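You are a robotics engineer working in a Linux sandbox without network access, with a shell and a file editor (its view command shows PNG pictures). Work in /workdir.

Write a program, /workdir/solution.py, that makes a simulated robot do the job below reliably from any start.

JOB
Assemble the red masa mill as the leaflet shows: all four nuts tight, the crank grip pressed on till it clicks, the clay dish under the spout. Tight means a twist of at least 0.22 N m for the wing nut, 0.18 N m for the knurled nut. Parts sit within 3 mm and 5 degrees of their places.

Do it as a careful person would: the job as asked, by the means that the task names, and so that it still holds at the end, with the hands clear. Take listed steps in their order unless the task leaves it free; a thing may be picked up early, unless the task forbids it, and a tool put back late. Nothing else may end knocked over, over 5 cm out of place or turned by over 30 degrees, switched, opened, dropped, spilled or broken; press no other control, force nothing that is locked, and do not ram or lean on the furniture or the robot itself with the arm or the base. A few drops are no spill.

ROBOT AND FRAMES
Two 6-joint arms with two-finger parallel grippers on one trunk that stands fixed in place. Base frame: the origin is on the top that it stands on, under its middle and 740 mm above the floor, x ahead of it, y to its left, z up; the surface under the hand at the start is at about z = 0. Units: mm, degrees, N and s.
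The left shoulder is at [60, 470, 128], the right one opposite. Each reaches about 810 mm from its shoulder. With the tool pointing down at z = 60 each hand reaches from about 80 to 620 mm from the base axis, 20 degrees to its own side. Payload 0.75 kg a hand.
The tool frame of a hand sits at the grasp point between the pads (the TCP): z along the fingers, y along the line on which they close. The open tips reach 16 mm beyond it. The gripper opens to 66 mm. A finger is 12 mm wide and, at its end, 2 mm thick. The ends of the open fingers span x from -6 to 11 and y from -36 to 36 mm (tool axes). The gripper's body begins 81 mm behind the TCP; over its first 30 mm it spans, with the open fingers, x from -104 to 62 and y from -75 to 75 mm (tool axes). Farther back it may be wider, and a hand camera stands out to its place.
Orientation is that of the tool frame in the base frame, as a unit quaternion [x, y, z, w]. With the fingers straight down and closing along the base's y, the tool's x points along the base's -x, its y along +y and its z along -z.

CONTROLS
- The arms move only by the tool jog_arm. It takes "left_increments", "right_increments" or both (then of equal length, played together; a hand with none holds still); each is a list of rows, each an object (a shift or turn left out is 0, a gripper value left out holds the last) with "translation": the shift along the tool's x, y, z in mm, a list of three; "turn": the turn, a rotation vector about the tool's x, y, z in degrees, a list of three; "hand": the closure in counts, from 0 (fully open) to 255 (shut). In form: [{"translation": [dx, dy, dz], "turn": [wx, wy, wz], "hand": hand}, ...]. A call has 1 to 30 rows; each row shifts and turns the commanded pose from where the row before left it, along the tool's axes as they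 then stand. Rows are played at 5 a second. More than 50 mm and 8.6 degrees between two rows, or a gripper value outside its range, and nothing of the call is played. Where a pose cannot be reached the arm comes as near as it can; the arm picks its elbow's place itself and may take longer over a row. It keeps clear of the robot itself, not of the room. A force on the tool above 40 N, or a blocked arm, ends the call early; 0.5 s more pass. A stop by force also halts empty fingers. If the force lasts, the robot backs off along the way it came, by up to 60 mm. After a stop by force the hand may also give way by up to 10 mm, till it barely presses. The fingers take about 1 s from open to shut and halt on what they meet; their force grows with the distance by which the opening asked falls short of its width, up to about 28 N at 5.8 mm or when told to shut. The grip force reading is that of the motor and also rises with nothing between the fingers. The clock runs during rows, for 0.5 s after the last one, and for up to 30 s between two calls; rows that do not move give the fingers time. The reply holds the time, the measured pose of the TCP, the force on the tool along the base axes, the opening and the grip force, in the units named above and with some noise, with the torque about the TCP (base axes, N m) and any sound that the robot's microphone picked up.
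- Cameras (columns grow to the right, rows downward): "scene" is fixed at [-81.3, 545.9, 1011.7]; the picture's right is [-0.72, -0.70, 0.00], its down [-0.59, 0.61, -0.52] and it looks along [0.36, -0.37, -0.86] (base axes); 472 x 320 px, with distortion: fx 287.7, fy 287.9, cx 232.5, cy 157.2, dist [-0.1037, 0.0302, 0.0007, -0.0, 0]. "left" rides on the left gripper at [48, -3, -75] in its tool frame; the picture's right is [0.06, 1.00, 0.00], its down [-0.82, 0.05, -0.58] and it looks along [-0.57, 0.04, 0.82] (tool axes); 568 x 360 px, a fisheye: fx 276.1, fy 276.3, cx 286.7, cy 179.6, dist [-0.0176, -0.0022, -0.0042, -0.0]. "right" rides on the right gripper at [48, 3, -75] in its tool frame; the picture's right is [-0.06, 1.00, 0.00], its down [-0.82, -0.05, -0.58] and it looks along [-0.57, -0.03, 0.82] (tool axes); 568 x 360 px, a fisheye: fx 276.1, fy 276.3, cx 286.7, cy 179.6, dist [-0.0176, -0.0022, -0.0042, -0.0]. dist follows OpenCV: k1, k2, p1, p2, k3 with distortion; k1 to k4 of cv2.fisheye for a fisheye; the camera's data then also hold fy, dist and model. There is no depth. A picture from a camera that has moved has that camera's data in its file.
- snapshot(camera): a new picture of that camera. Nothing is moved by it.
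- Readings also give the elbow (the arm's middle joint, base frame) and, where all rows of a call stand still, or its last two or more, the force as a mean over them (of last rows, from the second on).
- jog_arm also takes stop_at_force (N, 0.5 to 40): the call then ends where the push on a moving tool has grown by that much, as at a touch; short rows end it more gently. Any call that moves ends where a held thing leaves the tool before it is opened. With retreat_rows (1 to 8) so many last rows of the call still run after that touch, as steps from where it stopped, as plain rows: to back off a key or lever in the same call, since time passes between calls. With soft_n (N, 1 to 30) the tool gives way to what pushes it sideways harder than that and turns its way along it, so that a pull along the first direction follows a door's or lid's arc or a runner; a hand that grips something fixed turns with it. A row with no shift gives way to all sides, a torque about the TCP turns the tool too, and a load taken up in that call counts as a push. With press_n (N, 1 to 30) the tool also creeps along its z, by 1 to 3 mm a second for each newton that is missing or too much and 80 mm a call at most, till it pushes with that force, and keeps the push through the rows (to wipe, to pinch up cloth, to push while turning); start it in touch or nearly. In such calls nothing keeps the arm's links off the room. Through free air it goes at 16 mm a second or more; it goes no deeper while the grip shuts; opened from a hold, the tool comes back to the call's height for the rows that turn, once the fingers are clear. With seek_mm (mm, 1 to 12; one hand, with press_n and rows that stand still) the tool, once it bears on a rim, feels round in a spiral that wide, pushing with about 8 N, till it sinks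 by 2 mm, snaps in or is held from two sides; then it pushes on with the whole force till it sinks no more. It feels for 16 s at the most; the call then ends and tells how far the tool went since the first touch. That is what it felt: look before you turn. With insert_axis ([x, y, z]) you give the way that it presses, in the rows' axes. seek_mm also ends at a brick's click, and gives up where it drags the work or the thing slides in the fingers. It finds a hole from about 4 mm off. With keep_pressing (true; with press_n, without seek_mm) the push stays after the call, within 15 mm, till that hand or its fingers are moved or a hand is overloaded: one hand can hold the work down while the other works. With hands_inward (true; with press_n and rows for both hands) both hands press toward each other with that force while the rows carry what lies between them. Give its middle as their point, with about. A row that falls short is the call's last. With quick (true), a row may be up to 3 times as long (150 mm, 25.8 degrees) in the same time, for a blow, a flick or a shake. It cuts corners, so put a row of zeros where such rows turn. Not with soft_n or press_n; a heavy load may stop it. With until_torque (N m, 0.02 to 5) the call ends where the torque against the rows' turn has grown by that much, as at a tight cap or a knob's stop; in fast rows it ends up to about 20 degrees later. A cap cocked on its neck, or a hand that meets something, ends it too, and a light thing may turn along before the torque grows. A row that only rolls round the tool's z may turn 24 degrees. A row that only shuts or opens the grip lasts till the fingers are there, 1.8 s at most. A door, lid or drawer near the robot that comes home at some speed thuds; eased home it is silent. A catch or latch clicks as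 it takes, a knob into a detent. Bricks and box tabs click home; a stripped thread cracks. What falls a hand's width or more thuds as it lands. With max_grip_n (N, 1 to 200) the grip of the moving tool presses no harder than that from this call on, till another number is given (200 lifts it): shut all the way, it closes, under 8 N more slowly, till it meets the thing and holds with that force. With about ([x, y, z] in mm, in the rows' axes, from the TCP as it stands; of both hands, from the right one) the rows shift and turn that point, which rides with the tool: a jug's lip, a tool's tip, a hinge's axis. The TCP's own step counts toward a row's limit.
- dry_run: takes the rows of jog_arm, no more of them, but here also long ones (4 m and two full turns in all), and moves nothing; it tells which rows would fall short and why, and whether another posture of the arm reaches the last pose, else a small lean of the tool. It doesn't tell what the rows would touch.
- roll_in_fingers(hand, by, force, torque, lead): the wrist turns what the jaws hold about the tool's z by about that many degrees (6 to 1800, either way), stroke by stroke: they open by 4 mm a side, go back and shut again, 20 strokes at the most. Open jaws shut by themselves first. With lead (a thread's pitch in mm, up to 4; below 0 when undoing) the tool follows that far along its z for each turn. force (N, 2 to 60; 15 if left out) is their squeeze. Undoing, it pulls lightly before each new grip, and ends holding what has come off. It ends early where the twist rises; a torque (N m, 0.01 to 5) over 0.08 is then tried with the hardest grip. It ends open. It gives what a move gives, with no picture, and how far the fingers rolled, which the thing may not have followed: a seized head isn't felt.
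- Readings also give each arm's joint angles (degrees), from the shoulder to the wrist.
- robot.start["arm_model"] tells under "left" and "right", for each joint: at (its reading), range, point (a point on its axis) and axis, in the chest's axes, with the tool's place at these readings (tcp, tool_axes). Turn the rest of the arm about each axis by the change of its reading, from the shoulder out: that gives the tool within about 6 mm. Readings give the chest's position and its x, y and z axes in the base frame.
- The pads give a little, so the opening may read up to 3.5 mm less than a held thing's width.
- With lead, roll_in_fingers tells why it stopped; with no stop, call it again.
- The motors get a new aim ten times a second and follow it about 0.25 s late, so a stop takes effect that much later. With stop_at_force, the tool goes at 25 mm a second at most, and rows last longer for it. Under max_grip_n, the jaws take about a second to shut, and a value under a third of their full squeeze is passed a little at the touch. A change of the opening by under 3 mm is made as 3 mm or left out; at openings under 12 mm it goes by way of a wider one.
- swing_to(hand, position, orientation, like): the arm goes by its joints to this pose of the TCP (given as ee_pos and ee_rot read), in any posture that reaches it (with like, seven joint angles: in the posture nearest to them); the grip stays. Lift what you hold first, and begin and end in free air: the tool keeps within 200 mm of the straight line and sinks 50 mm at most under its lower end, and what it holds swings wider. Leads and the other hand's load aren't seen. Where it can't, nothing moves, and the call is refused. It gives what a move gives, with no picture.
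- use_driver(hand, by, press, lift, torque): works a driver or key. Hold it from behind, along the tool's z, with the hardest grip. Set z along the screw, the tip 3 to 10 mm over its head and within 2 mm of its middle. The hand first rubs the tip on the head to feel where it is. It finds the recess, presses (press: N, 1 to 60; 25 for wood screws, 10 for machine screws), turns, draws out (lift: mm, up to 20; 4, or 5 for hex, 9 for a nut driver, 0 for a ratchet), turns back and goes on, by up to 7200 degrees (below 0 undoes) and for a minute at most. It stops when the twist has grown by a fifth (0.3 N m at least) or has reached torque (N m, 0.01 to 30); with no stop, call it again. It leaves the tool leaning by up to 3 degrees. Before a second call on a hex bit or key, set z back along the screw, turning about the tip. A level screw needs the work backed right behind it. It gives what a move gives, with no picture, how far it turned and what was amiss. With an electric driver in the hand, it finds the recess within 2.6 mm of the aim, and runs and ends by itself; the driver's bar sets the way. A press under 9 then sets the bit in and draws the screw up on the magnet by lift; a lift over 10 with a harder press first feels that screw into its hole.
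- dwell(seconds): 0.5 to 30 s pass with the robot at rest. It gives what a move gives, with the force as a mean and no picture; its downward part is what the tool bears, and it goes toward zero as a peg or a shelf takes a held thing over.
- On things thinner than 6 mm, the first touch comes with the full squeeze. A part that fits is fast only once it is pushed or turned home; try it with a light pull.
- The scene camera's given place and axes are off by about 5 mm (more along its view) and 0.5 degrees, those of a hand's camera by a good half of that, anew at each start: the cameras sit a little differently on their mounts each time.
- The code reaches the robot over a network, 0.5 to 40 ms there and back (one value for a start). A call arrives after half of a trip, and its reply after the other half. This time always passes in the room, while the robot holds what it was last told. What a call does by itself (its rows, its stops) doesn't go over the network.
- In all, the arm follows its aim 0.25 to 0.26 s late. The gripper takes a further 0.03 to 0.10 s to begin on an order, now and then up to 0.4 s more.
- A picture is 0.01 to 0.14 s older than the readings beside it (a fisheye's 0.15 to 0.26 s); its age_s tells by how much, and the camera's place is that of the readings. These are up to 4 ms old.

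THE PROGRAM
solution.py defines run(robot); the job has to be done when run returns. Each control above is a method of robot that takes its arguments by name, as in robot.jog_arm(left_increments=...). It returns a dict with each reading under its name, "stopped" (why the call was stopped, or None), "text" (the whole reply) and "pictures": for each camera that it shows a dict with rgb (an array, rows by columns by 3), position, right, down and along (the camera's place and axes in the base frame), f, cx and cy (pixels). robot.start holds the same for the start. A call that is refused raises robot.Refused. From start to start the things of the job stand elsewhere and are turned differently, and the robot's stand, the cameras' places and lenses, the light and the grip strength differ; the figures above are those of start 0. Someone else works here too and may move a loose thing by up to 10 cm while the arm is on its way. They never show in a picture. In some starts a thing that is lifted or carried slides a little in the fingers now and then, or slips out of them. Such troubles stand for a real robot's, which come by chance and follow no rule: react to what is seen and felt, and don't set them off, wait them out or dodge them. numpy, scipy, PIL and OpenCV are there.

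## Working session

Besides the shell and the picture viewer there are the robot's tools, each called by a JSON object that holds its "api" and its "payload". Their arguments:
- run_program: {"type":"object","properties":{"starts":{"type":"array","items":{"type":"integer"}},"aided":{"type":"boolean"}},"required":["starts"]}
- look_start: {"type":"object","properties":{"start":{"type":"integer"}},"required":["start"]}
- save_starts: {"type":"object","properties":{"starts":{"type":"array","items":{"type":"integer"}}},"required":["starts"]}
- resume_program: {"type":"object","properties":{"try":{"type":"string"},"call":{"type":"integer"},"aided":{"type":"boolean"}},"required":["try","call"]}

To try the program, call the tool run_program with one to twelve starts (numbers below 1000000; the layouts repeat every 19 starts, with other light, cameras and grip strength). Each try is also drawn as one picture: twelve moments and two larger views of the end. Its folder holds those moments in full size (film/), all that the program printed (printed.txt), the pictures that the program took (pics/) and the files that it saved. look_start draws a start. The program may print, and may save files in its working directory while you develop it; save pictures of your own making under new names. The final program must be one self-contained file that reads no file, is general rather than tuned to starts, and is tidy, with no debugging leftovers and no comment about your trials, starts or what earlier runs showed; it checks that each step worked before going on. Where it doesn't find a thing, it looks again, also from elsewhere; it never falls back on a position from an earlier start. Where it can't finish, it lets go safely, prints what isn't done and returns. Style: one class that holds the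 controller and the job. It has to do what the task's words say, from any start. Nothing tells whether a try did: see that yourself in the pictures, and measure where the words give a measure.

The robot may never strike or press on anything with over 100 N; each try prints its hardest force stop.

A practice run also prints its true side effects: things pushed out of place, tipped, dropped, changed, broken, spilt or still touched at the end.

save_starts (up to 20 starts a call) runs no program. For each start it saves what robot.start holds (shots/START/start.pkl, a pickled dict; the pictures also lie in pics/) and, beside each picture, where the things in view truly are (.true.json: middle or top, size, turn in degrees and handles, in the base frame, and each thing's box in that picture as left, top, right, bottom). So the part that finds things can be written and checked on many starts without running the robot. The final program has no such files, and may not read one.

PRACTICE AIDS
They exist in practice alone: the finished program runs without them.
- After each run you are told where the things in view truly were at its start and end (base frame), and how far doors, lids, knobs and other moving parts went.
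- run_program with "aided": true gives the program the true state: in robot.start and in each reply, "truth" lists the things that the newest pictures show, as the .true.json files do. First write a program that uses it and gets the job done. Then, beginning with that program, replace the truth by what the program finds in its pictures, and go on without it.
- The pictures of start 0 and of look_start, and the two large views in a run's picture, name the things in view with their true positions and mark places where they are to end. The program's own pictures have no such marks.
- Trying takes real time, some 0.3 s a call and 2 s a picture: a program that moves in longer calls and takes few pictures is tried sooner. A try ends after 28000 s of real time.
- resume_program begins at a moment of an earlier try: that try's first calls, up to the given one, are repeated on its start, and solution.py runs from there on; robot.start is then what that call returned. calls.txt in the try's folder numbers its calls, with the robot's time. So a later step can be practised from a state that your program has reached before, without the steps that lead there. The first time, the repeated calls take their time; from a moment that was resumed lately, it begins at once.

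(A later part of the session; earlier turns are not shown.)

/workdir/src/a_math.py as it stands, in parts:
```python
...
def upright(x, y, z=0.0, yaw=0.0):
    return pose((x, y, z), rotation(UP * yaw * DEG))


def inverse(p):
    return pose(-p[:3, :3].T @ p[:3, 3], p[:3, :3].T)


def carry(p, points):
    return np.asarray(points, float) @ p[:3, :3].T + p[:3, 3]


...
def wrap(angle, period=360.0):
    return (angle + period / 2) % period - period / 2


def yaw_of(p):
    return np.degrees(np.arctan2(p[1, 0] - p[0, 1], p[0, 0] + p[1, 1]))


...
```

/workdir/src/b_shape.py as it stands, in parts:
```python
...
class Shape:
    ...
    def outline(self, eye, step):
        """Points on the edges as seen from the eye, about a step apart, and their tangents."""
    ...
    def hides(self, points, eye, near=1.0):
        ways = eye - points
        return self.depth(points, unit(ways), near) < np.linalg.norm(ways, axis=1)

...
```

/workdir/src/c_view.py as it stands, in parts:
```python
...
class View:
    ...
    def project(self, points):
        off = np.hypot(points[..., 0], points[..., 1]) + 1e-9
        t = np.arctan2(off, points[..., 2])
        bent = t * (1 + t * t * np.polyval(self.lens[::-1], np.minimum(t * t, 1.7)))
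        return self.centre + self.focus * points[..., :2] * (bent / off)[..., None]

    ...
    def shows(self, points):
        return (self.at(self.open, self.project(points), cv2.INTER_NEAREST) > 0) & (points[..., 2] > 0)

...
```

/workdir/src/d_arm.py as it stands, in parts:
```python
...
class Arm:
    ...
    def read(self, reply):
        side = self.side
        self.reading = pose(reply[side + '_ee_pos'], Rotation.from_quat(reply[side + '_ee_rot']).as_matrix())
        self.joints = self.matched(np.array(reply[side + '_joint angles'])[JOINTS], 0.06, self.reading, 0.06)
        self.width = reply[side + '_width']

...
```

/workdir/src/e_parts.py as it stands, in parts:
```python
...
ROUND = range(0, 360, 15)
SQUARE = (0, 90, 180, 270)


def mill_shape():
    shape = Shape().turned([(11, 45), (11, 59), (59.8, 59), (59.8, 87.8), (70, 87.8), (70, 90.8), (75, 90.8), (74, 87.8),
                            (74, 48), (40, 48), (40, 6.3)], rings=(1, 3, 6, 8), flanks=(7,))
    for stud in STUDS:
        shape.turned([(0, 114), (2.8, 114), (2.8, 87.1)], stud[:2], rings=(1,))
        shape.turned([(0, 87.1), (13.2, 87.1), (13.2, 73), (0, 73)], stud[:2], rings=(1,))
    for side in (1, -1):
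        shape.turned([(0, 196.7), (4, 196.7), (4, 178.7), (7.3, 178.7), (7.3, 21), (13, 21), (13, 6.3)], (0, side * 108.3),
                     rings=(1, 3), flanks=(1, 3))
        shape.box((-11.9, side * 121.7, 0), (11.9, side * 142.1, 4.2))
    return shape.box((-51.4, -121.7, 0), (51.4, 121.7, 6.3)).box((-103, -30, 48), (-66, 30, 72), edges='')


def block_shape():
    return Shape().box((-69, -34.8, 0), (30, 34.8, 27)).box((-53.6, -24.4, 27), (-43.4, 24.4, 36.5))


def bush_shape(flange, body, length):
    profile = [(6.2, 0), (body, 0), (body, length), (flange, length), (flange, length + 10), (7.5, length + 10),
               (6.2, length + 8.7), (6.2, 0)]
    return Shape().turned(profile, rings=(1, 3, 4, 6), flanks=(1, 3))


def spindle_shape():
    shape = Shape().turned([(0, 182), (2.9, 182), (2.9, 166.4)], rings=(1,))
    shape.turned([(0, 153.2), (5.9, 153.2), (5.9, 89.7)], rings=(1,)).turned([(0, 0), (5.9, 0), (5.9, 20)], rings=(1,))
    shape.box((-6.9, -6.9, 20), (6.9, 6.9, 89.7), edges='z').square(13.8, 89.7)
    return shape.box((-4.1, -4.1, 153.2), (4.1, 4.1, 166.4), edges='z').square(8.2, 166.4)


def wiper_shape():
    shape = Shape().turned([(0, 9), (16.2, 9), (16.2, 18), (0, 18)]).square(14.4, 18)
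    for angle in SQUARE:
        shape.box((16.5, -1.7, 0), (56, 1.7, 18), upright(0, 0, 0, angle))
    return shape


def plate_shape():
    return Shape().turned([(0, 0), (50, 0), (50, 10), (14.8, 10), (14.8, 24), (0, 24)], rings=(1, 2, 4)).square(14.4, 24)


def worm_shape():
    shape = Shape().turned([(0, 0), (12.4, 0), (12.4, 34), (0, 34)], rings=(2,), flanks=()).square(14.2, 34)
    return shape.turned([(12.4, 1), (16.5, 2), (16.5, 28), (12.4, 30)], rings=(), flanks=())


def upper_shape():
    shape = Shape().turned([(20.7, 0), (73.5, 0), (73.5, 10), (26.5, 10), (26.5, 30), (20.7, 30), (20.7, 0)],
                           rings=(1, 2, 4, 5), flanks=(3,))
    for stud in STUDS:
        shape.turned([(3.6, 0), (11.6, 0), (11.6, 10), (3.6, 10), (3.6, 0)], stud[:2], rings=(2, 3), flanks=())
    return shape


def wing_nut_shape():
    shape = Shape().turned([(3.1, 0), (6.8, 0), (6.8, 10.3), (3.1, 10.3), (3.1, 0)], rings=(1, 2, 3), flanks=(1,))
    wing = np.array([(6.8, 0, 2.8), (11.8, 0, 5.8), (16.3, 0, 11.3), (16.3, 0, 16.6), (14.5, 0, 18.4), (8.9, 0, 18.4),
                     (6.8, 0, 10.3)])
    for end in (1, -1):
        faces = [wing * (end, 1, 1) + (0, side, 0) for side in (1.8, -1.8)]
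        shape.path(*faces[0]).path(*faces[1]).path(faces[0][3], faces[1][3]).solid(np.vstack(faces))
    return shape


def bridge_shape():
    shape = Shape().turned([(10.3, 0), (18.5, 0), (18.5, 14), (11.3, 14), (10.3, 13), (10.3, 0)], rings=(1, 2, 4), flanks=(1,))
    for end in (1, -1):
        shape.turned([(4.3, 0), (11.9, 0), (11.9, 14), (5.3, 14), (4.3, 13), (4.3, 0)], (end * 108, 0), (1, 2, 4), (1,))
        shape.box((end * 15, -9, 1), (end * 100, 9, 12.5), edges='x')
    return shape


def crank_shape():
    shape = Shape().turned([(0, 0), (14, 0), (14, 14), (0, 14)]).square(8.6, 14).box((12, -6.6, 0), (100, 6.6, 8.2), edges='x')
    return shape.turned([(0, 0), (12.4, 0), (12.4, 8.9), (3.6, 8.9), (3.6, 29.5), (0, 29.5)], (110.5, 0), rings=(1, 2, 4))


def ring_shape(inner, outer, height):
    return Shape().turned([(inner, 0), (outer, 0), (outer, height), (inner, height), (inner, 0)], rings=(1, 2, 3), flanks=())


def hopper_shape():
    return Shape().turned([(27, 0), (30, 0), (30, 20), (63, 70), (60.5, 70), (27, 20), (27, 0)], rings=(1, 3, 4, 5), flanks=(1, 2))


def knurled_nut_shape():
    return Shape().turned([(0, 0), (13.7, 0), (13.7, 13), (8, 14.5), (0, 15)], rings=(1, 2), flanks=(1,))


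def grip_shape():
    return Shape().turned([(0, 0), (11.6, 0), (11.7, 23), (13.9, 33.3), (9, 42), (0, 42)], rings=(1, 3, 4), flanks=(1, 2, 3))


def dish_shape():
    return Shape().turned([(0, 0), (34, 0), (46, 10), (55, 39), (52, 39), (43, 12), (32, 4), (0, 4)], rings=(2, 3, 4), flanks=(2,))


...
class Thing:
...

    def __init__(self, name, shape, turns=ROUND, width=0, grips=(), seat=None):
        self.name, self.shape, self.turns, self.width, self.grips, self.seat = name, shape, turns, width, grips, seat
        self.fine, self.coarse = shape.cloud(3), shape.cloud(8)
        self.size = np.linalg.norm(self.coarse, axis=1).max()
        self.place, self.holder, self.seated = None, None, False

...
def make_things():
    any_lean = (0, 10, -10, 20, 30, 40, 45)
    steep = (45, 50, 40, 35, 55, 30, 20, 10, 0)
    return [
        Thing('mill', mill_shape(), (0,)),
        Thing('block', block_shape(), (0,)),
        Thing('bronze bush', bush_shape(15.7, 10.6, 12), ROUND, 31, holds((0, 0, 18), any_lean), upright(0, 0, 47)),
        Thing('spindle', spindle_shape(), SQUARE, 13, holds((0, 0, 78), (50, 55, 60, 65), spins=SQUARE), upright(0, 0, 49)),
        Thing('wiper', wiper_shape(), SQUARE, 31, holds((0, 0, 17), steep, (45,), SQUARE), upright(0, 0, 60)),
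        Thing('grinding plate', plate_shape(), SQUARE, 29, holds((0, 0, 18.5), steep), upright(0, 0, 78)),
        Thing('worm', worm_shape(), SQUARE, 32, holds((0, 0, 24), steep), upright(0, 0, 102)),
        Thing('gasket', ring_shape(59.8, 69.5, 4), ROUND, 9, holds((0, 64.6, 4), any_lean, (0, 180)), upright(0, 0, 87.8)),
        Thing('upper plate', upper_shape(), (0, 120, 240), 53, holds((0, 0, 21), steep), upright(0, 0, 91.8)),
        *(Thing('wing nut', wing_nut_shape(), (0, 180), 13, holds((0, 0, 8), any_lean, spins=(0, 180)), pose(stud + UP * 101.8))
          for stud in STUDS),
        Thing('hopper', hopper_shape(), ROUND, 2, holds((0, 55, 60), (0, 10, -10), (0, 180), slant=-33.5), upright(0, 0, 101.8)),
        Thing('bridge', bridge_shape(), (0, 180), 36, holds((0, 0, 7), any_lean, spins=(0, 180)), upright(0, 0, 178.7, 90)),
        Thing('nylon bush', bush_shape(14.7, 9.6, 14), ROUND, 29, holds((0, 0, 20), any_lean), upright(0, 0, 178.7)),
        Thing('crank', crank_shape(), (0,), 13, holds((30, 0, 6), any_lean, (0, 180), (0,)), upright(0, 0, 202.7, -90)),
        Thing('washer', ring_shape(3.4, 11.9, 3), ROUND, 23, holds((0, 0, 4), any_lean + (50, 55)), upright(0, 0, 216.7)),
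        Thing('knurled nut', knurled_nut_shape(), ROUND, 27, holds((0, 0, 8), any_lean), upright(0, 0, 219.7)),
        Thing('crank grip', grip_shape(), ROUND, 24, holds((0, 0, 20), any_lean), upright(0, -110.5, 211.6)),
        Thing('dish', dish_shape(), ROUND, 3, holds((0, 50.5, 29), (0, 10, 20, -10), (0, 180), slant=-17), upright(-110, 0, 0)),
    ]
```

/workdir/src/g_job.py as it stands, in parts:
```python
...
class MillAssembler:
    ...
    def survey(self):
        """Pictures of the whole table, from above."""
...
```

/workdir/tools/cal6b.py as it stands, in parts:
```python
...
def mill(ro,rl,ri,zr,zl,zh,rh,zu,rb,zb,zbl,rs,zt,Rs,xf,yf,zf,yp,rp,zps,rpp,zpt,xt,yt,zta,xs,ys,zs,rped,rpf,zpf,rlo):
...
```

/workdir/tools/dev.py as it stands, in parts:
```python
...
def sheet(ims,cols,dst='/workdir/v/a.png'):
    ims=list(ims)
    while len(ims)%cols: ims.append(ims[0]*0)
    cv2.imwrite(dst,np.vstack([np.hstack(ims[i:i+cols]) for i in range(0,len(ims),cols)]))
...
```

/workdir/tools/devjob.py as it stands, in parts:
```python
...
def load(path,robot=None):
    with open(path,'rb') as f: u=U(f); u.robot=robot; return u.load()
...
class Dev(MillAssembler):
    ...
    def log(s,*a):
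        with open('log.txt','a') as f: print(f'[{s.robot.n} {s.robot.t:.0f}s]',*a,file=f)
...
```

View /workdir/v/a.png

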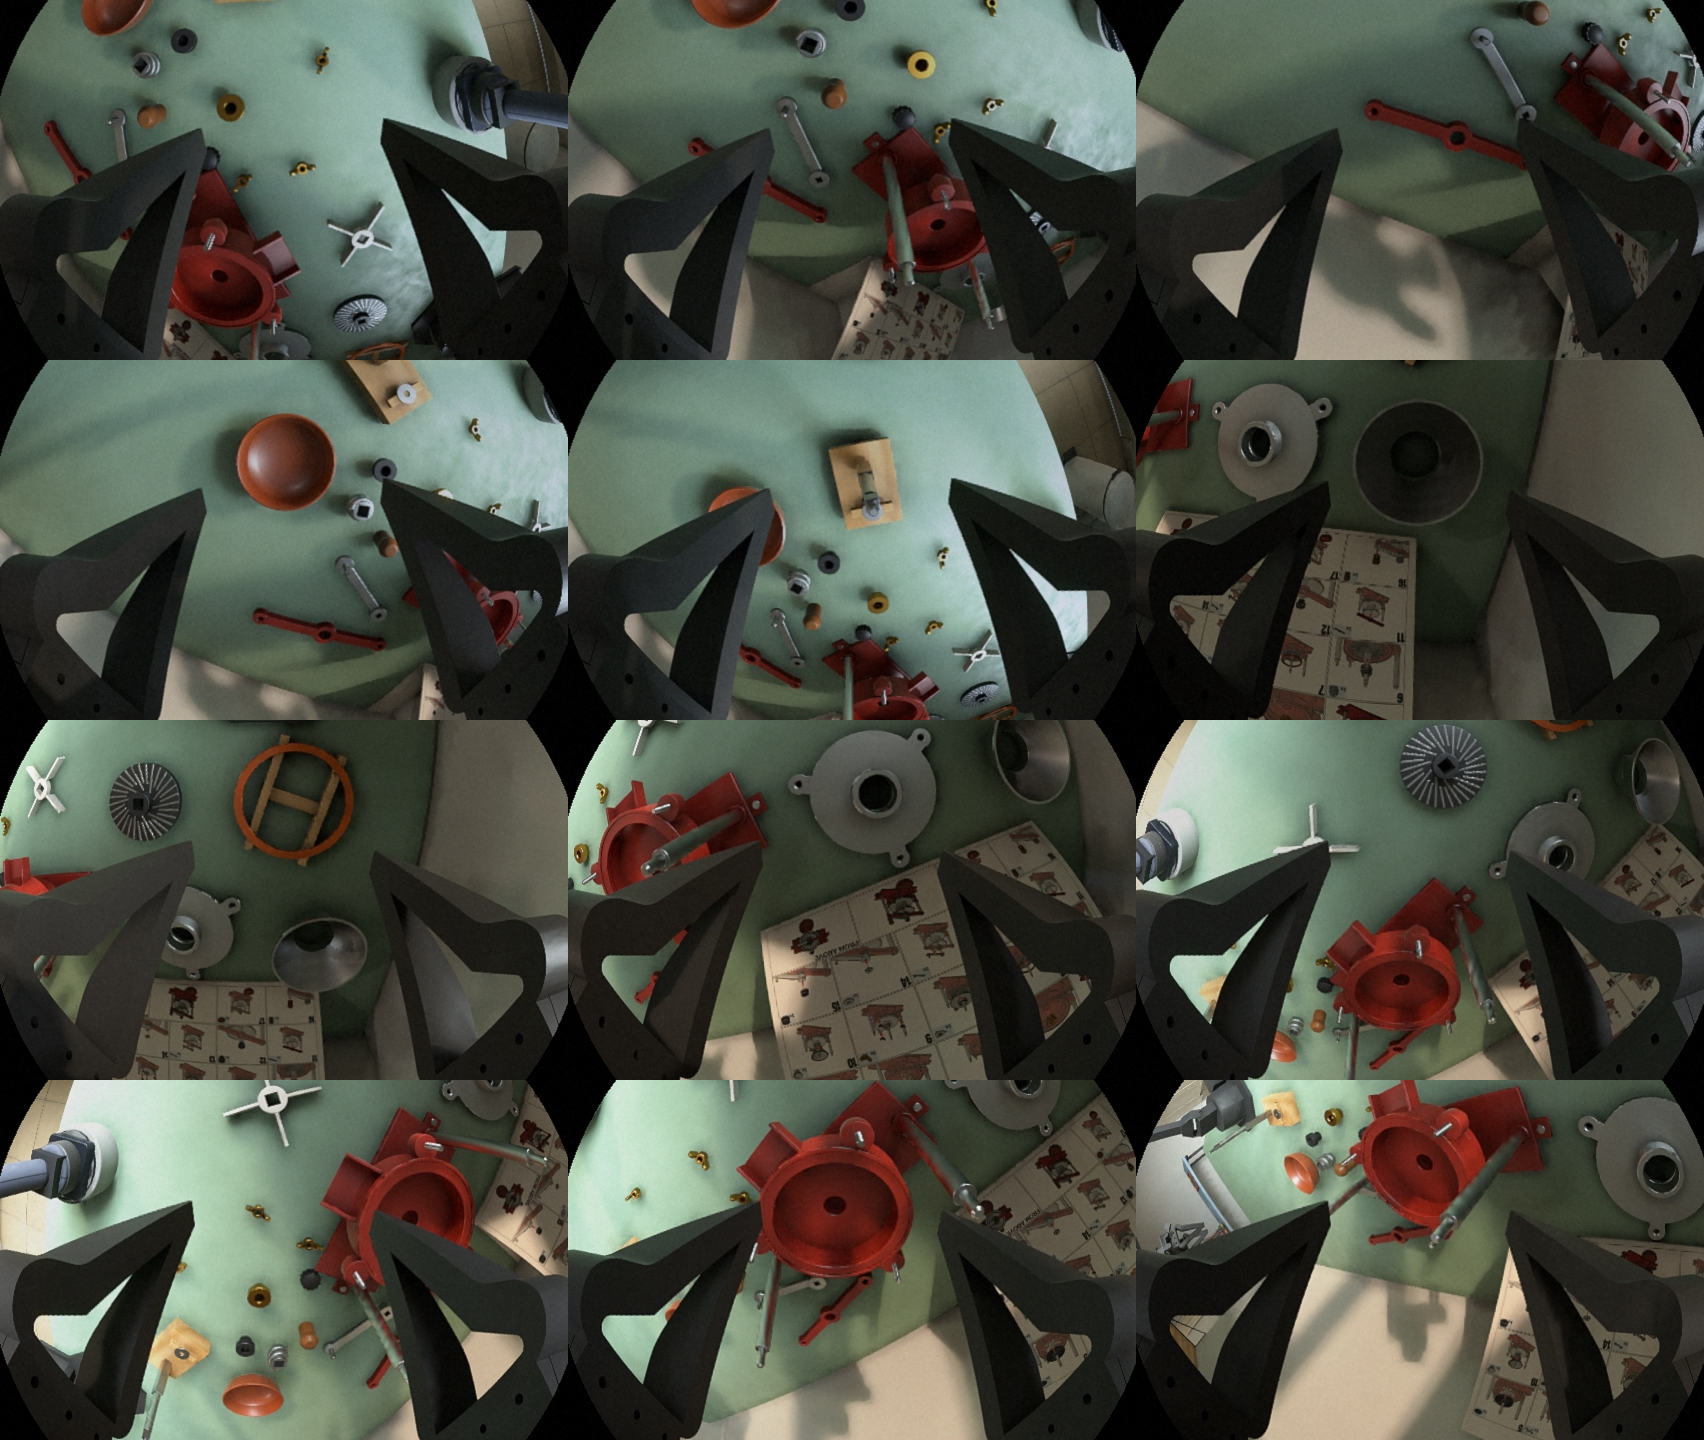

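```bash
cd /workdir && cat > tools/f2.py <<'E'
exec(open('/workdir/tools/devjob.py').read())
class Plan:
    CELL=1.5
    def __init__(self, views, low, high):
        self.views, self.low = views, np.array(low,float)
        self.x, self.y = np.meshgrid(*(np.arange(a,b,self.CELL,dtype=np.float32) for a,b in zip(low,high)), indexing='ij')
        self.layers={}
    def layer(self,height):
        if height not in self.layers:
            total, weights = np.zeros(self.x.shape+(5,),np.float32), np.full(self.x.shape,0.3,np.float32)
            for view in self.views:
                eye=view.eye()
                near=np.hypot(self.x-eye[0,3],self.y-eye[1,3])<1.1*eye[2,3]
                if not near.any(): continue
                box=tuple(slice(i.min(),i.max()+1) for i in np.nonzero(near))
                points=carry(inverse(eye),np.dstack([self.x[box],self.y[box],np.full_like(self.x[box],height)]))
                pixels=view.project(points).astype(np.float32)
                image=np.log(view.at(view.image,pixels)+12)
                weight=cv2.erode(view.at(view.open,pixels,cv2.INTER_NEAREST),None)*near[box]*(300/np.linalg.norm(points,axis=2))**4
                dx,dy=cv2.Scharr(image,-1,0,1)/32,cv2.Scharr(image,-1,1,0)/32
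                xx,yy,xy=((a*b).sum(2) for a,b in ((dx,dx),(dy,dy),(dx,dy)))
                edges=np.dstack([xx-yy,2*xy])/(xx+yy+0.06**2)[...,None]
                light=image.mean(2)
                colour=np.dstack([image[...,0]-image[...,1],image[...,2]-image[...,1],light-cv2.blur(light,(45,45))])
                total[box]+=np.dstack([edges,colour])*weight[...,None]; weights[box]+=weight
            self.layers[height]=total/weights[...,None]
        return self.layers[height]
def masked(s,sn):
    v=s.view(sn); px=v.project(carry(inverse(v.eye())@s.mill.place,s.mill.fine)); m=np.zeros_like(v.open)
    px=np.round(px).astype(int); ok=(px>=0).all(1)&(px<m.shape[::-1]).all(1); m[px[ok,1],px[ok,0]]=1
    v.open&=1-cv2.dilate(cv2.morphologyEx(m,cv2.MORPH_CLOSE,np.ones((7,7),np.uint8)),None); return v
if __name__=='__main__':
  ims=[]
  for n in map(int,sys.argv[1:]):
    s,shots,truth=load(f'/workdir/runs/010_start{n}/survey.pkl')
    t=time.time(); views=[masked(s,sn) for sn in shots]; print(time.time()-t)
    p=Plan(views,(40,-420),(700,660)); t=time.time(); L=p.layer(12); print(time.time()-t)
    e=np.linalg.norm(L[...,:2],axis=2)
    a=np.dstack([e*255]*3); c=np.dstack([L[...,3],0*e,L[...,2]]); c=110*np.exp(c-c.mean(2,keepdims=True)+L[...,4:5])
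    ims+=[np.clip(x,0,255).astype(np.uint8)[::-1,::-1] for x in (a,c)]
  sheet(ims,2)
E
python tools/f2.py 8 5
```

```text
0.9360103607177734
2.7389445304870605
0.7067158222198486
2.4744222164154053
```

View /workdir/v/a.png

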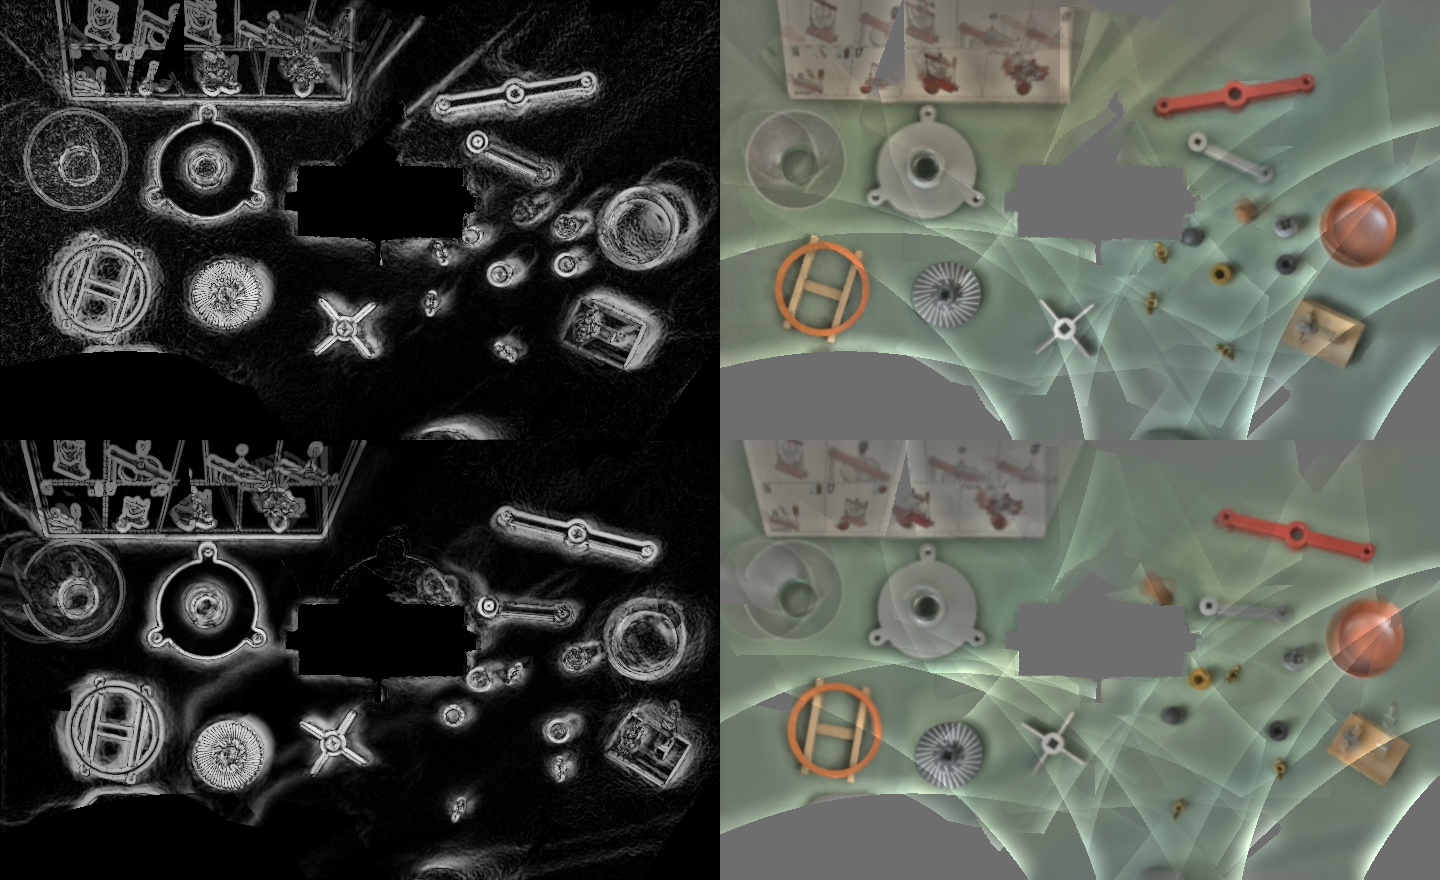

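```bash
cd /workdir && cat > src/f_plan.py <<'E'


# ----------------------------------------------------------------------------------------------
# Searching: several views put together into a plan of the table, in which the parts are sought.
# ----------------------------------------------------------------------------------------------

class Plan:
    """Edges and colours of a patch of the table as seen from above, level by level."""

    CELL = 1.5

    def __init__(self, views, low, high):
        self.views, self.layers = views, {}
        self.knots = np.dstack(np.meshgrid(*(np.arange(a, b, 8 * self.CELL) for a, b in zip(low, high)), indexing='ij'))
        self.places = cv2.resize(self.knots, None, fx=8, fy=8)
        self.tints = []
        for view in views:
            red, green, blue = np.moveaxis(np.log(view.image + 10), 2, 0)
            around = cv2.medianBlur(view.image[..., 1].astype(np.uint8), 61)
            self.tints.append(np.dstack([red - green, blue - green, green - np.log(around + np.float32(10))]))

    def layer(self, height):
        """Five channels: the edges' strength by their doubled angle, redness, blueness and lightness."""
        if height not in self.layers:
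            total, weights = np.zeros(self.places.shape[:2] + (5,), np.float32), np.full(self.places.shape[:2], 0.1, np.float32)
            for view, tint in zip(self.views, self.tints):
                points = carry(inverse(view.eye()), np.insert(self.knots, 2, height, axis=2))
                near = (300 / np.linalg.norm(points, axis=2)) ** 4 * view.shows(points)
                if near.max() > 0.2:
                    box = tuple(slice(i.min(), i.max() + 1) for i in np.nonzero(near > 0.2))
                    pixels, near = (cv2.resize(a[box].astype(np.float32), None, fx=8, fy=8) for a in (view.project(points), near))
                    box = tuple(slice(8 * part.start, 8 * part.stop) for part in box)
                    weight = near * cv2.erode(view.at(view.open, pixels, cv2.INTER_NEAREST), None)
                    colours = view.at(tint, pixels)
                    dx, dy = (cv2.Scharr(colours, -1, *way) / 32 for way in ((0, 1), (1, 0)))
                    xx, yy, xy = (cv2.transform(a * b, np.ones((1, 3))) for a, b in ((dx, dx), (dy, dy), (dx, dy)))
                    edges = np.dstack([xx - yy, 2 * xy]) / (xx + yy + 0.05 ** 2)[..., None]
                    total[box] += np.dstack([edges, colours]) * weight[..., None]
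                    weights[box] += weight
            self.layers[height] = cv2.GaussianBlur(total / weights[..., None], (0, 0), 0.6)
        return self.layers[height]

    def correlate(self, image, points, values):
        """For each cell, the sum over the points around it of the image times their values."""
        cells = np.round(points[:, :2] / self.CELL).astype(int)
        kernel = np.zeros(2 * abs(cells).max(0) + 1, np.float32)
        np.add.at(kernel, tuple((cells + abs(cells).max(0)).T), values)
        return cv2.filter2D(image, -1, kernel, borderType=cv2.BORDER_CONSTANT)

    def candidates(self, thing, count):
        """The places where the plan looks most like the thing, each with its score."""
        eye = UP * 1e4
        edges, tangents = thing.shape.outline(eye, self.CELL)
        level = (abs(tangents[:, 2]) < 0.3) & ~thing.shape.hides(edges, eye)
        edges, tangents, face = edges[level], tangents[level], thing.fine[~thing.shape.hides(thing.fine, eye, 0.1)]
        heights = 5 * np.round((edges[:, 2] + thing.rest) / 5)
        off = (self.layer(5 * round((face[:, 2].mean() + thing.rest) / 5))[..., 2:] - thing.colour[0]) / thing.colour[1]
        likeness = np.exp(-0.5 * (off ** 2).sum(2)).astype(np.float32)
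        yaws = np.arange(0, thing.period, 3 * self.CELL / thing.size / DEG)
        scores = []
        for yaw in yaws:
            turn = upright(0, 0, 0, yaw)
            x, y, _ = carry(turn, tangents).T
            score = self.correlate(likeness, carry(turn, face), 1 / len(face))
            for height in set(heights):
                for channel, values in enumerate((y * y - x * x, -2 * x * y)):
                    here = heights == height
                    score += self.correlate(self.layer(height)[..., channel], carry(turn, edges[here]), values[here] / len(edges))
            scores.append(score)
        best, which, found = np.max(scores, 0), np.argmax(scores, 0), []
        for _ in range(count):
            cell = np.unravel_index(best.argmax(), best.shape)
            found.append((best[cell], upright(*self.places[cell], thing.rest, yaws[which[cell]])))
            best[np.linalg.norm(self.places - self.places[cell], axis=2) < 20] = -1
        return found
E
cat > tools/f3.py <<'E'
exec(open('/workdir/tools/devjob.py').read())
def masked(s,sn):
    v=s.view(sn); px=v.project(carry(inverse(v.eye())@s.mill.place,s.mill.fine)); m=np.zeros_like(v.open)
    px=np.round(px).astype(int); ok=(px>=0).all(1)&(px<m.shape[::-1]).all(1); m[px[ok,1],px[ok,0]]=1
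    v.open&=1-cv2.dilate(cv2.morphologyEx(m,cv2.MORPH_CLOSE,np.ones((7,7),np.uint8)),None); return v
NAMES={'mill spindle':'block','masa wiper':'wiper','corn hopper':'hopper','feed worm':'worm','ring gasket':'gasket','bearing bridge':'bridge','mill crank':'crank','clay dish':'dish','crank washer':'washer'}
def true_pose(t):
    n=NAMES.get(t['name'],t['name']); p=upright(*t['centre'][:2],14 if n=='gasket' else 0,t['yaw'])
    return n,p
if __name__=='__main__':
  acc={}
  for n in range(1,9):
    s,shots,truth=load(f'/workdir/runs/010_start{n}/survey.pkl')
    t=time.time(); views=[masked(s,sn) for sn in shots]
    p=Plan(views,(40,-420),(700,660)); 
    things={t.name:t for t in make_things()}
    for tr in truth:
        name,pl=true_pose(tr)
        if name in('washer',): continue
        th=things[name]
        if name=='upper plate': pl=upright(pl[0,3]-12.5,pl[1,3],0,0)
        if name=='crank': pl=pl@upright(-54.5,0)
        face=th.fine[~th.shape.hides(th.fine,UP*1e4,0.1)]
        L=p.layer(5*round((face[:,2].mean()+pl[2,3])/5))
        c=np.round((carry(pl,face)[:,:2]-p.places[10,10])/1.5+10).astype(int); col=L[c[:,0],c[:,1],2:]
        acc.setdefault(name,[]).append(np.r_[np.median(col,0),col.std(0)])
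    acc.setdefault('table',[]).append(np.r_[np.median(p.layer(10)[100:300,100:600,2:].reshape(-1,3),0),0,0,0])
    print(n,time.time()-t,len(p.layers))
  for k,v in acc.items():
    v=np.array(v); print('%-15s'%k,v[:,:3].mean(0),'min',v[:,:3].min(0),'max',v[:,:3].max(0),'within',v[:,3:].mean(0))
E
python tools/f3.py
```

```text
1 3.9944379329681396 5
2 3.573406457901001 5
3 4.191780090332031 5
4 3.438225030899048 5
5 4.815362930297852 5
6 2.566471576690674 5
7 4.481005907058716 5
8 3.787416458129883 5
bronze bush     [ 0.21 -0.63 -0.36] min [ 0.14 -0.71 -0.87] max [ 0.25 -0.43 -0.14] within [0.1  0.17 0.41]
block           [ 0.14 -0.26 -0.04] min [ 0.08 -0.33 -0.05] max [ 0.2  -0.22 -0.02] within [0.08 0.09 0.17]
wiper           [-0.04 -0.04  0.12] min [-0.06 -0.09 -0.08] max [-0.03 -0.01  0.19] within [0.04 0.03 0.28]
grinding plate  [-0.06  0.02 -0.1 ] min [-0.08 -0.02 -0.14] max [-0.03  0.07 -0.07] within [0.04 0.04 0.23]
hopper          [-0.05 -0.08 -0.05] min [-0.09 -0.16 -0.06] max [ 0.   -0.02 -0.01] within [0.05 0.04 0.18]
worm            [-0.1  -0.02 -0.09] min [-0.16 -0.06 -0.16] max [-0.05  0.   -0.03] within [0.04 0.04 0.39]
gasket          [ 0.41 -0.39 -0.11] min [ 0.3  -0.44 -0.14] max [ 0.46 -0.34 -0.09] within [0.26 0.16 0.16]
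upper plate     [-0.04 -0.04  0.03] min [-0.07 -0.11  0.  ] max [-0.01  0.03  0.06] within [0.04 0.04 0.25]
bridge          [ 0.74 -0.11 -0.65] min [ 0.58 -0.17 -0.74] max [ 0.87 -0.07 -0.52] within [0.18 0.03 0.22]
nylon bush      [-0.07  0.04 -0.96] min [-0.13 -0.01 -1.15] max [-0.04  0.07 -0.8 ] within [0.03 0.04 0.37]
crank           [-0.07 -0.03 -0.  ] min [-0.12 -0.08 -0.11] max [-0.03  0.02  0.09] within [0.03 0.03 0.16]
dish            [ 0.43 -0.21 -0.22] min [ 0.35 -0.28 -0.27] max [ 0.49 -0.15 -0.17] within [0.15 0.1  0.26]
wing nut        [ 0.1  -0.45 -0.47] min [ 0.02 -0.61 -0.68] max [ 0.19 -0.3  -0.32] within [0.09 0.13 0.23]
table           [-0.17 -0.1   0.01] min [-0.2  -0.15  0.  ] max [-0.13 -0.05  0.01] within [0. 0. 0.]
```

```bash
cd /workdir && python - <<'E'
import re
p='src/e_parts.py'; s=open(p).read()
s=s.replace('''SQUARE = (0, 90, 180, 270)
''','''SQUARE = (0, 90, 180, 270)

# Redness, blueness and lightness beside the table's, and how widely each may differ.
BRASS = (0.2, -0.6, -0.35), (0.15, 0.25, 0.6)
WOOD = (0.14, -0.26, -0.04), (0.12, 0.15, 0.3)
GREY = (-0.05, -0.03, 0), (0.06, 0.08, 0.4)
BLACK = (-0.07, 0.04, -0.95), (0.08, 0.1, 0.35)
BROWN = (0.4, -0.3, -0.25), (0.2, 0.17, 0.4)
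RED = (0.74, -0.11, -0.65), (0.3, 0.15, 0.4)
''')
s=s.replace('''    def __init__(self, name, shape, turns=ROUND, width=0, grips=(), seat=None):
        self.name, self.shape, self.turns, self.width, self.grips, self.seat = name, shape, turns, width, grips, seat
''','''    def __init__(self, name, shape, colour, turns, width=0, grips=(), seat=None, rest=0):
        self.name, self.shape, self.colour, self.turns = name, shape, colour, turns
        self.width, self.grips, self.seat, self.rest = width, grips, seat, rest
        self.period = 1 if turns is ROUND else 360 / len(turns)
''')
for n,c in {'mill_shape()':'RED','block_shape()':'WOOD','bush_shape(15.7, 10.6, 12)':'BRASS','spindle_shape()':'GREY','wiper_shape()':'GREY','plate_shape()':'GREY','worm_shape()':'GREY','ring_shape(59.8, 69.5, 4)':'BROWN','upper_shape()':'GREY','wing_nut_shape()':'BRASS','hopper_shape()':'GREY','bridge_shape()':'RED','bush_shape(14.7, 9.6, 14)':'BLACK','crank_shape()':'GREY','ring_shape(3.4, 11.9, 3)':'GREY','knurled_nut_shape()':'BLACK','grip_shape()':'BROWN','dish_shape()':'BROWN'}.items():
    s=s.replace("', "+n+",","', "+n+", "+c+",")
s=s.replace("upright(0, 0, 87.8)),","upright(0, 0, 87.8), 14),")
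open(p,'w').write(s)
E
cat > tools/f4.py <<'E'
exec(open('/workdir/tools/f3.py').read().split("if __name__")[0])
for n in map(int,sys.argv[1:]):
    s,shots,truth=load(f'/workdir/runs/010_start{n}/survey.pkl')
    t=time.time(); views=[masked(s,sn) for sn in shots]
    p=Plan(views,(40,-420),(700,660)); 
    things={t.name:t for t in make_things()}
    T={}
    for tr in truth:
        name,pl=true_pose(tr)
        if name=='upper plate': pl=upright(pl[0,3]-12.5,pl[1,3],0,0)
        if name=='crank': pl=pl@upright(-54.5,0)
        T.setdefault(name,[]).append(pl)
    print('start',n)
    for name,th in things.items():
        if name in ('mill','spindle','washer'): continue
        c=p.candidates(th,5 if name=='wing nut' else 3); out=[]
        for sc,pl in c:
            near=[(k,q) for k,v in T.items() for q in v if np.linalg.norm((q-pl)[:2,3])<12]
            if near and near[0][0]==name: out.append('%.2f ok(%.0f,%.0f)'%(sc,np.linalg.norm((near[0][1]-pl)[:2,3]),wrap(yaw_of(pl)-yaw_of(near[0][1]),th.period)))
            else: out.append('%.2f %s'%(sc,near[0][0] if near else pl[:2,3].round()))
        print('  %-14s'%name,' | '.join(out))
    print(time.time()-t,len(p.layers))
E
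python tools/f4.py 8 5 1 2
```

```text
Still running in the background as job /tmp/bash_jobs.1000/80cb59bf5170 (pid 3091).
```

```bash
cd /workdir && cat /tmp/bash_jobs.1000/80cb59bf5170/stdout; top -bn1 | head -12; free -m
```

```text
top - 21:08:59 up  1:33,  0 users,  load average: 1.05, 0.98, 0.73
Tasks: 83 total, 2 running, 81 sleep, 0 d-sleep, 0 stopped, 0 zombie
%Cpu(s): 35.6 us,  0.0 sy,  0.0 ni, 42.2 id,  0.0 wa,  0.0 hi,  2.2 si, 20.0 st 
MiB Mem :   3984.7 total,   3208.0 free,    795.2 used,    203.2 buff/cache     
MiB Swap:      0.0 total,      0.0 free,      0.0 used.   3189.5 avail Mem 

  PID USER      PR  NI    VIRT    RES    SHR S  %CPU  %MEM     TIME+ COMMAND
 3095 agent     20   0  855952 556552  51608 R  68.1  13.6   5:56.87 python3.13
 3114 agent     20   0    8484   5584   3328 R   4.9   0.1   0:00.01 top
    1 root      10 -10   66168  13428   9960 S   0.0   0.3   0:25.49 process_a+
    2 root      20   0       0      0      0 S   0.0   0.0   0:00.00 kthreadd
    3 root      20   0       0      0      0 S   0.0   0.0   0:00.00 pool_work+
               total        used        free      shared  buff/cache   available
Mem:            3984         795        3208          13         203        3189
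Swap:              0           0           0
```

```bash
cd /workdir && kill -- -$(cat /tmp/bash_jobs.1000/80cb59bf5170/pid); python - <<'E'
p='src/f_plan.py'; s=open(p).read()
a=s.index('    def correlate(')
s=s[:a]+'''    def add(self, score, image, point, factor):
        """Adds to each cell's score what the image holds at a point's distance from it."""
        i, j = np.round(point[:2] / self.CELL).astype(int)
        rows, columns = score.shape
        to = score[max(-i, 0):rows - max(i, 0), max(-j, 0):columns - max(j, 0)]
        cv2.scaleAdd(image[max(i, 0):rows - max(-i, 0), max(j, 0):columns - max(-j, 0)], factor, to, to)

    def candidates(self, thing, count):
        """The places where the plan looks most like the thing, each with its score."""
        eye, draw = UP * 1e4, np.random.default_rng(0)
        edges, tangents = thing.shape.outline(eye, self.CELL)
        level = draw.permutation(np.nonzero((abs(tangents[:, 2]) < 0.3) & ~thing.shape.hides(edges, eye))[0])[:60]
        face = draw.permutation(thing.fine[~thing.shape.hides(thing.fine, eye, 0.1)])[:30]
        layers = [self.layer(5 * round((z + thing.rest) / 5)) for z in (*edges[level, 2], face[:, 2].mean())]
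        likeness = np.exp(-0.5 * sum(((tint - mean) / width) ** 2 for tint, mean, width in zip(layers[-1][2:], *thing.colour)))
        best, yaws = np.full((2, *likeness.shape), -1.0)
        for yaw in np.arange(0, thing.period, 3 * self.CELL / thing.size / DEG):
            turn, score = upright(0, 0, 0, yaw), np.zeros_like(likeness)
            for point in carry(turn, face):
                self.add(score, likeness, point, 1 / len(face))
            for point, (x, y, _), layer in zip(carry(turn, edges[level]), carry(turn, tangents[level]), layers):
                self.add(score, layer[0], point, (y * y - x * x) / len(level))
                self.add(score, layer[1], point, -2 * x * y / len(level))
            yaws[score > best] = yaw
            best = np.maximum(best, score)
        found = []
        for _ in range(count):
            cell = np.unravel_index(best.argmax(), best.shape)
            found.append((best[cell], upright(*self.places[cell], thing.rest, yaws[cell])))
            best[np.linalg.norm(self.places - self.places[cell], axis=2) < 20] = -1
        return found
'''
s=s.replace("self.layers[height] = cv2.GaussianBlur(total / weights[..., None], (0, 0), 0.6)","self.layers[height] = cv2.split(cv2.GaussianBlur(total / weights[..., None], (0, 0), 0.6))")
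open(p,'w').write(s)
E
timeout 500 python -u tools/f4.py 8 5 1 2
```

```text
start 8
  block          1.16 ok(1,-0) | 1.09 washer | 0.85 [ 215. -250.]
  bronze bush    1.37 ok(3,0) | 0.77 nylon bush | 0.64 [ 189. -280.]
  wiper          1.22 ok(3,-2) | 1.00 grinding plate | 0.85 [234. 347.]
  grinding plate 1.11 ok(5,-8) | 0.74 [128. 508.] | 0.72 [128. 440.]
  worm           1.06 ok(3,0) | 1.02 wiper | 1.01 [243. 352.]
  gasket         1.12 ok(8,0) | 0.52 [279. 520.] | 0.52 [ 371. -295.]
  upper plate    0.97 ok(5,0) | 0.70 [105. 454.] | 0.69 [105. 499.]
  wing nut       1.11 ok(3,-6) | 0.93 bronze bush | 0.89 ok(2,7) | 0.85 ok(0,6) | 0.82 bronze bush
  hopper         0.90 ok(8,0) | 0.71 [372.  86.] | 0.70 [356.  98.]
  bridge         1.36 ok(4,1) | 0.97 [ 561. -137.] | 0.90 [551. -94.]
  nylon bush     1.38 ok(3,0) | 0.76 grinding plate | 0.75 worm
  crank          1.17 ok(4,-0) | 1.00 [ 435. -157.] | 0.83 [398. 275.]
  knurled nut    1.41 nylon bush | 0.82 [344. -47.] | 0.64 crank
  crank grip     1.07 [ 380. -131.] | 0.96 [ 366. -277.] | 0.90 [ 327. -274.]
  dish           1.40 ok(3,0) | 0.88 gasket | 0.69 [ 333. -305.]
31.454429388046265 10
start 5
  block          1.13 washer | 1.04 ok(1,0) | 0.90 [284. 496.]
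  bronze bush    1.42 ok(5,0) | 0.77 nylon bush | 0.70 [ 237. -355.]
  wiper          1.10 ok(6,-0) | 0.96 [411. 371.] | 0.96 [414. 329.]
  grinding plate 1.18 ok(7,6) | 0.99 [431. 328.] | 0.94 [414. 347.]
  worm           1.12 ok(3,-10) | 0.99 [260. 319.] | 0.97 [392. 326.]
  gasket         1.20 ok(7,0) | 0.57 [275. 503.] | 0.52 [ 411. -305.]
  upper plate    1.34 ok(7,0) | 0.80 [437. 367.] | 0.77 [459. 365.]
  wing nut       1.01 ok(2,-4) | 0.94 ok(5,-2) | 0.92 ok(5,5) | 0.91 [351. -61.] | 0.82 bronze bush
  hopper         1.15 ok(10,0) | 1.00 upper plate | 0.84 upper plate
  bridge         1.33 ok(5,0) | 0.94 [ 549. -235.] | 0.85 [ 561. -187.]
  nylon bush     1.28 ok(2,0) | 0.95 grinding plate | 0.79 worm
  crank          1.26 ok(6,-2) | 1.19 [ 437. -182.] | 1.09 [399. 272.]
  knurled nut    1.27 nylon bush | 0.87 [285. -22.] | 0.71 grinding plate
  crank grip     1.18 [468.  -4.] | 0.91 [ 377. -274.] | 0.90 [ 411. -290.]
  dish           1.35 ok(3,0) | 0.90 gasket | 0.68 [ 413. -313.]
35.87331414222717 10
start 1
  block          1.11 ok(6,-0) | 1.08 [ 185. -286.] | 0.85 [249. 524.]
  bronze bush    1.34 ok(7,0) | 0.64 nylon bush | 0.62 [ 386. -109.]
  wiper          1.32 ok(7,-1) | 0.94 [398. 382.] | 0.92 [396. 340.]
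  grinding plate 1.07 ok(8,6) | 0.84 [411. 380.] | 0.84 [417. 331.]
  worm           1.01 wiper | 0.96 [300. 331.] | 0.95 [308. 308.]
  gasket         1.14 ok(10,0) | 0.52 [240. 523.] | 0.50 [236. 485.]
  upper plate    1.19 ok(7,0) | 0.69 [390. 110.] | 0.69 [396.  79.]
  wing nut       0.94 bronze bush | 0.86 ok(5,-1) | 0.83 ok(7,2) | 0.76 [336. -49.] | 0.73 ok(5,-0)
  hopper         0.95 ok(7,0) | 0.95 [426. 346.] | 0.76 [104. 475.]
  bridge         1.30 ok(10,1) | 0.94 [ 600. -178.] | 0.94 [ 588. -128.]
  nylon bush     1.16 ok(8,0) | 0.71 grinding plate | 0.69 [282.  19.]
  crank          1.05 [ 513. -161.] | 1.04 ok(8,-0) | 1.00 [386. 278.]
  knurled nut    1.06 nylon bush | 0.93 [282.  23.] | 0.61 crank
  crank grip     0.94 [ 411. -310.] | 0.89 [ 383. -110.] | 0.87 [ 384. -292.]
  dish           1.30 ok(7,0) | 0.79 [224. 514.] | 0.72 [233. 491.]
29.865349054336548 10
start 2
  block          1.17 washer | 1.06 ok(3,0) | 0.86 [ 188. -331.]
  bronze bush    1.48 ok(3,0) | 0.77 nylon bush | 0.65 [363. -92.]
  wiper          1.21 ok(2,1) | 0.96 [474. 374.] | 0.92 [480. 340.]
  grinding plate 0.96 ok(5,1) | 0.94 [461. 349.] | 0.91 [447. 364.]
  worm           1.13 ok(3,8) | 0.96 [467. 371.] | 0.96 [470. 532.]
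  gasket         1.28 ok(8,0) | 0.59 [246. 503.] | 0.49 [ 392. -289.]
  upper plate    1.30 ok(9,-2) | 0.83 [425. 367.] | 0.80 [450. 343.]
  wing nut       1.03 ok(2,3) | 0.99 bronze bush | 0.98 ok(2,2) | 0.75 bronze bush | 0.61 ok(1,-3)
  hopper         1.28 ok(9,0) | 1.02 upper plate | 0.84 [428. 362.]
  bridge         1.36 ok(5,2) | 1.01 [ 594. -226.] | 0.93 [ 588. -176.]
  nylon bush     1.37 ok(4,0) | 0.84 worm | 0.80 grinding plate
  crank          1.15 ok(3,1) | 1.10 [ 476. -178.] | 1.04 [513. 343.]
  knurled nut    1.37 nylon bush | 0.77 [320.  -2.] | 0.69 grinding plate
  crank grip     0.99 [359. -94.] | 0.85 [ 353. -254.] | 0.84 [ 338. -268.]
  dish           1.41 ok(5,0) | 0.77 [237. 472.] | 0.74 [227. 496.]
34.17157506942749 10bash: kill: (-3091) - No such process
```

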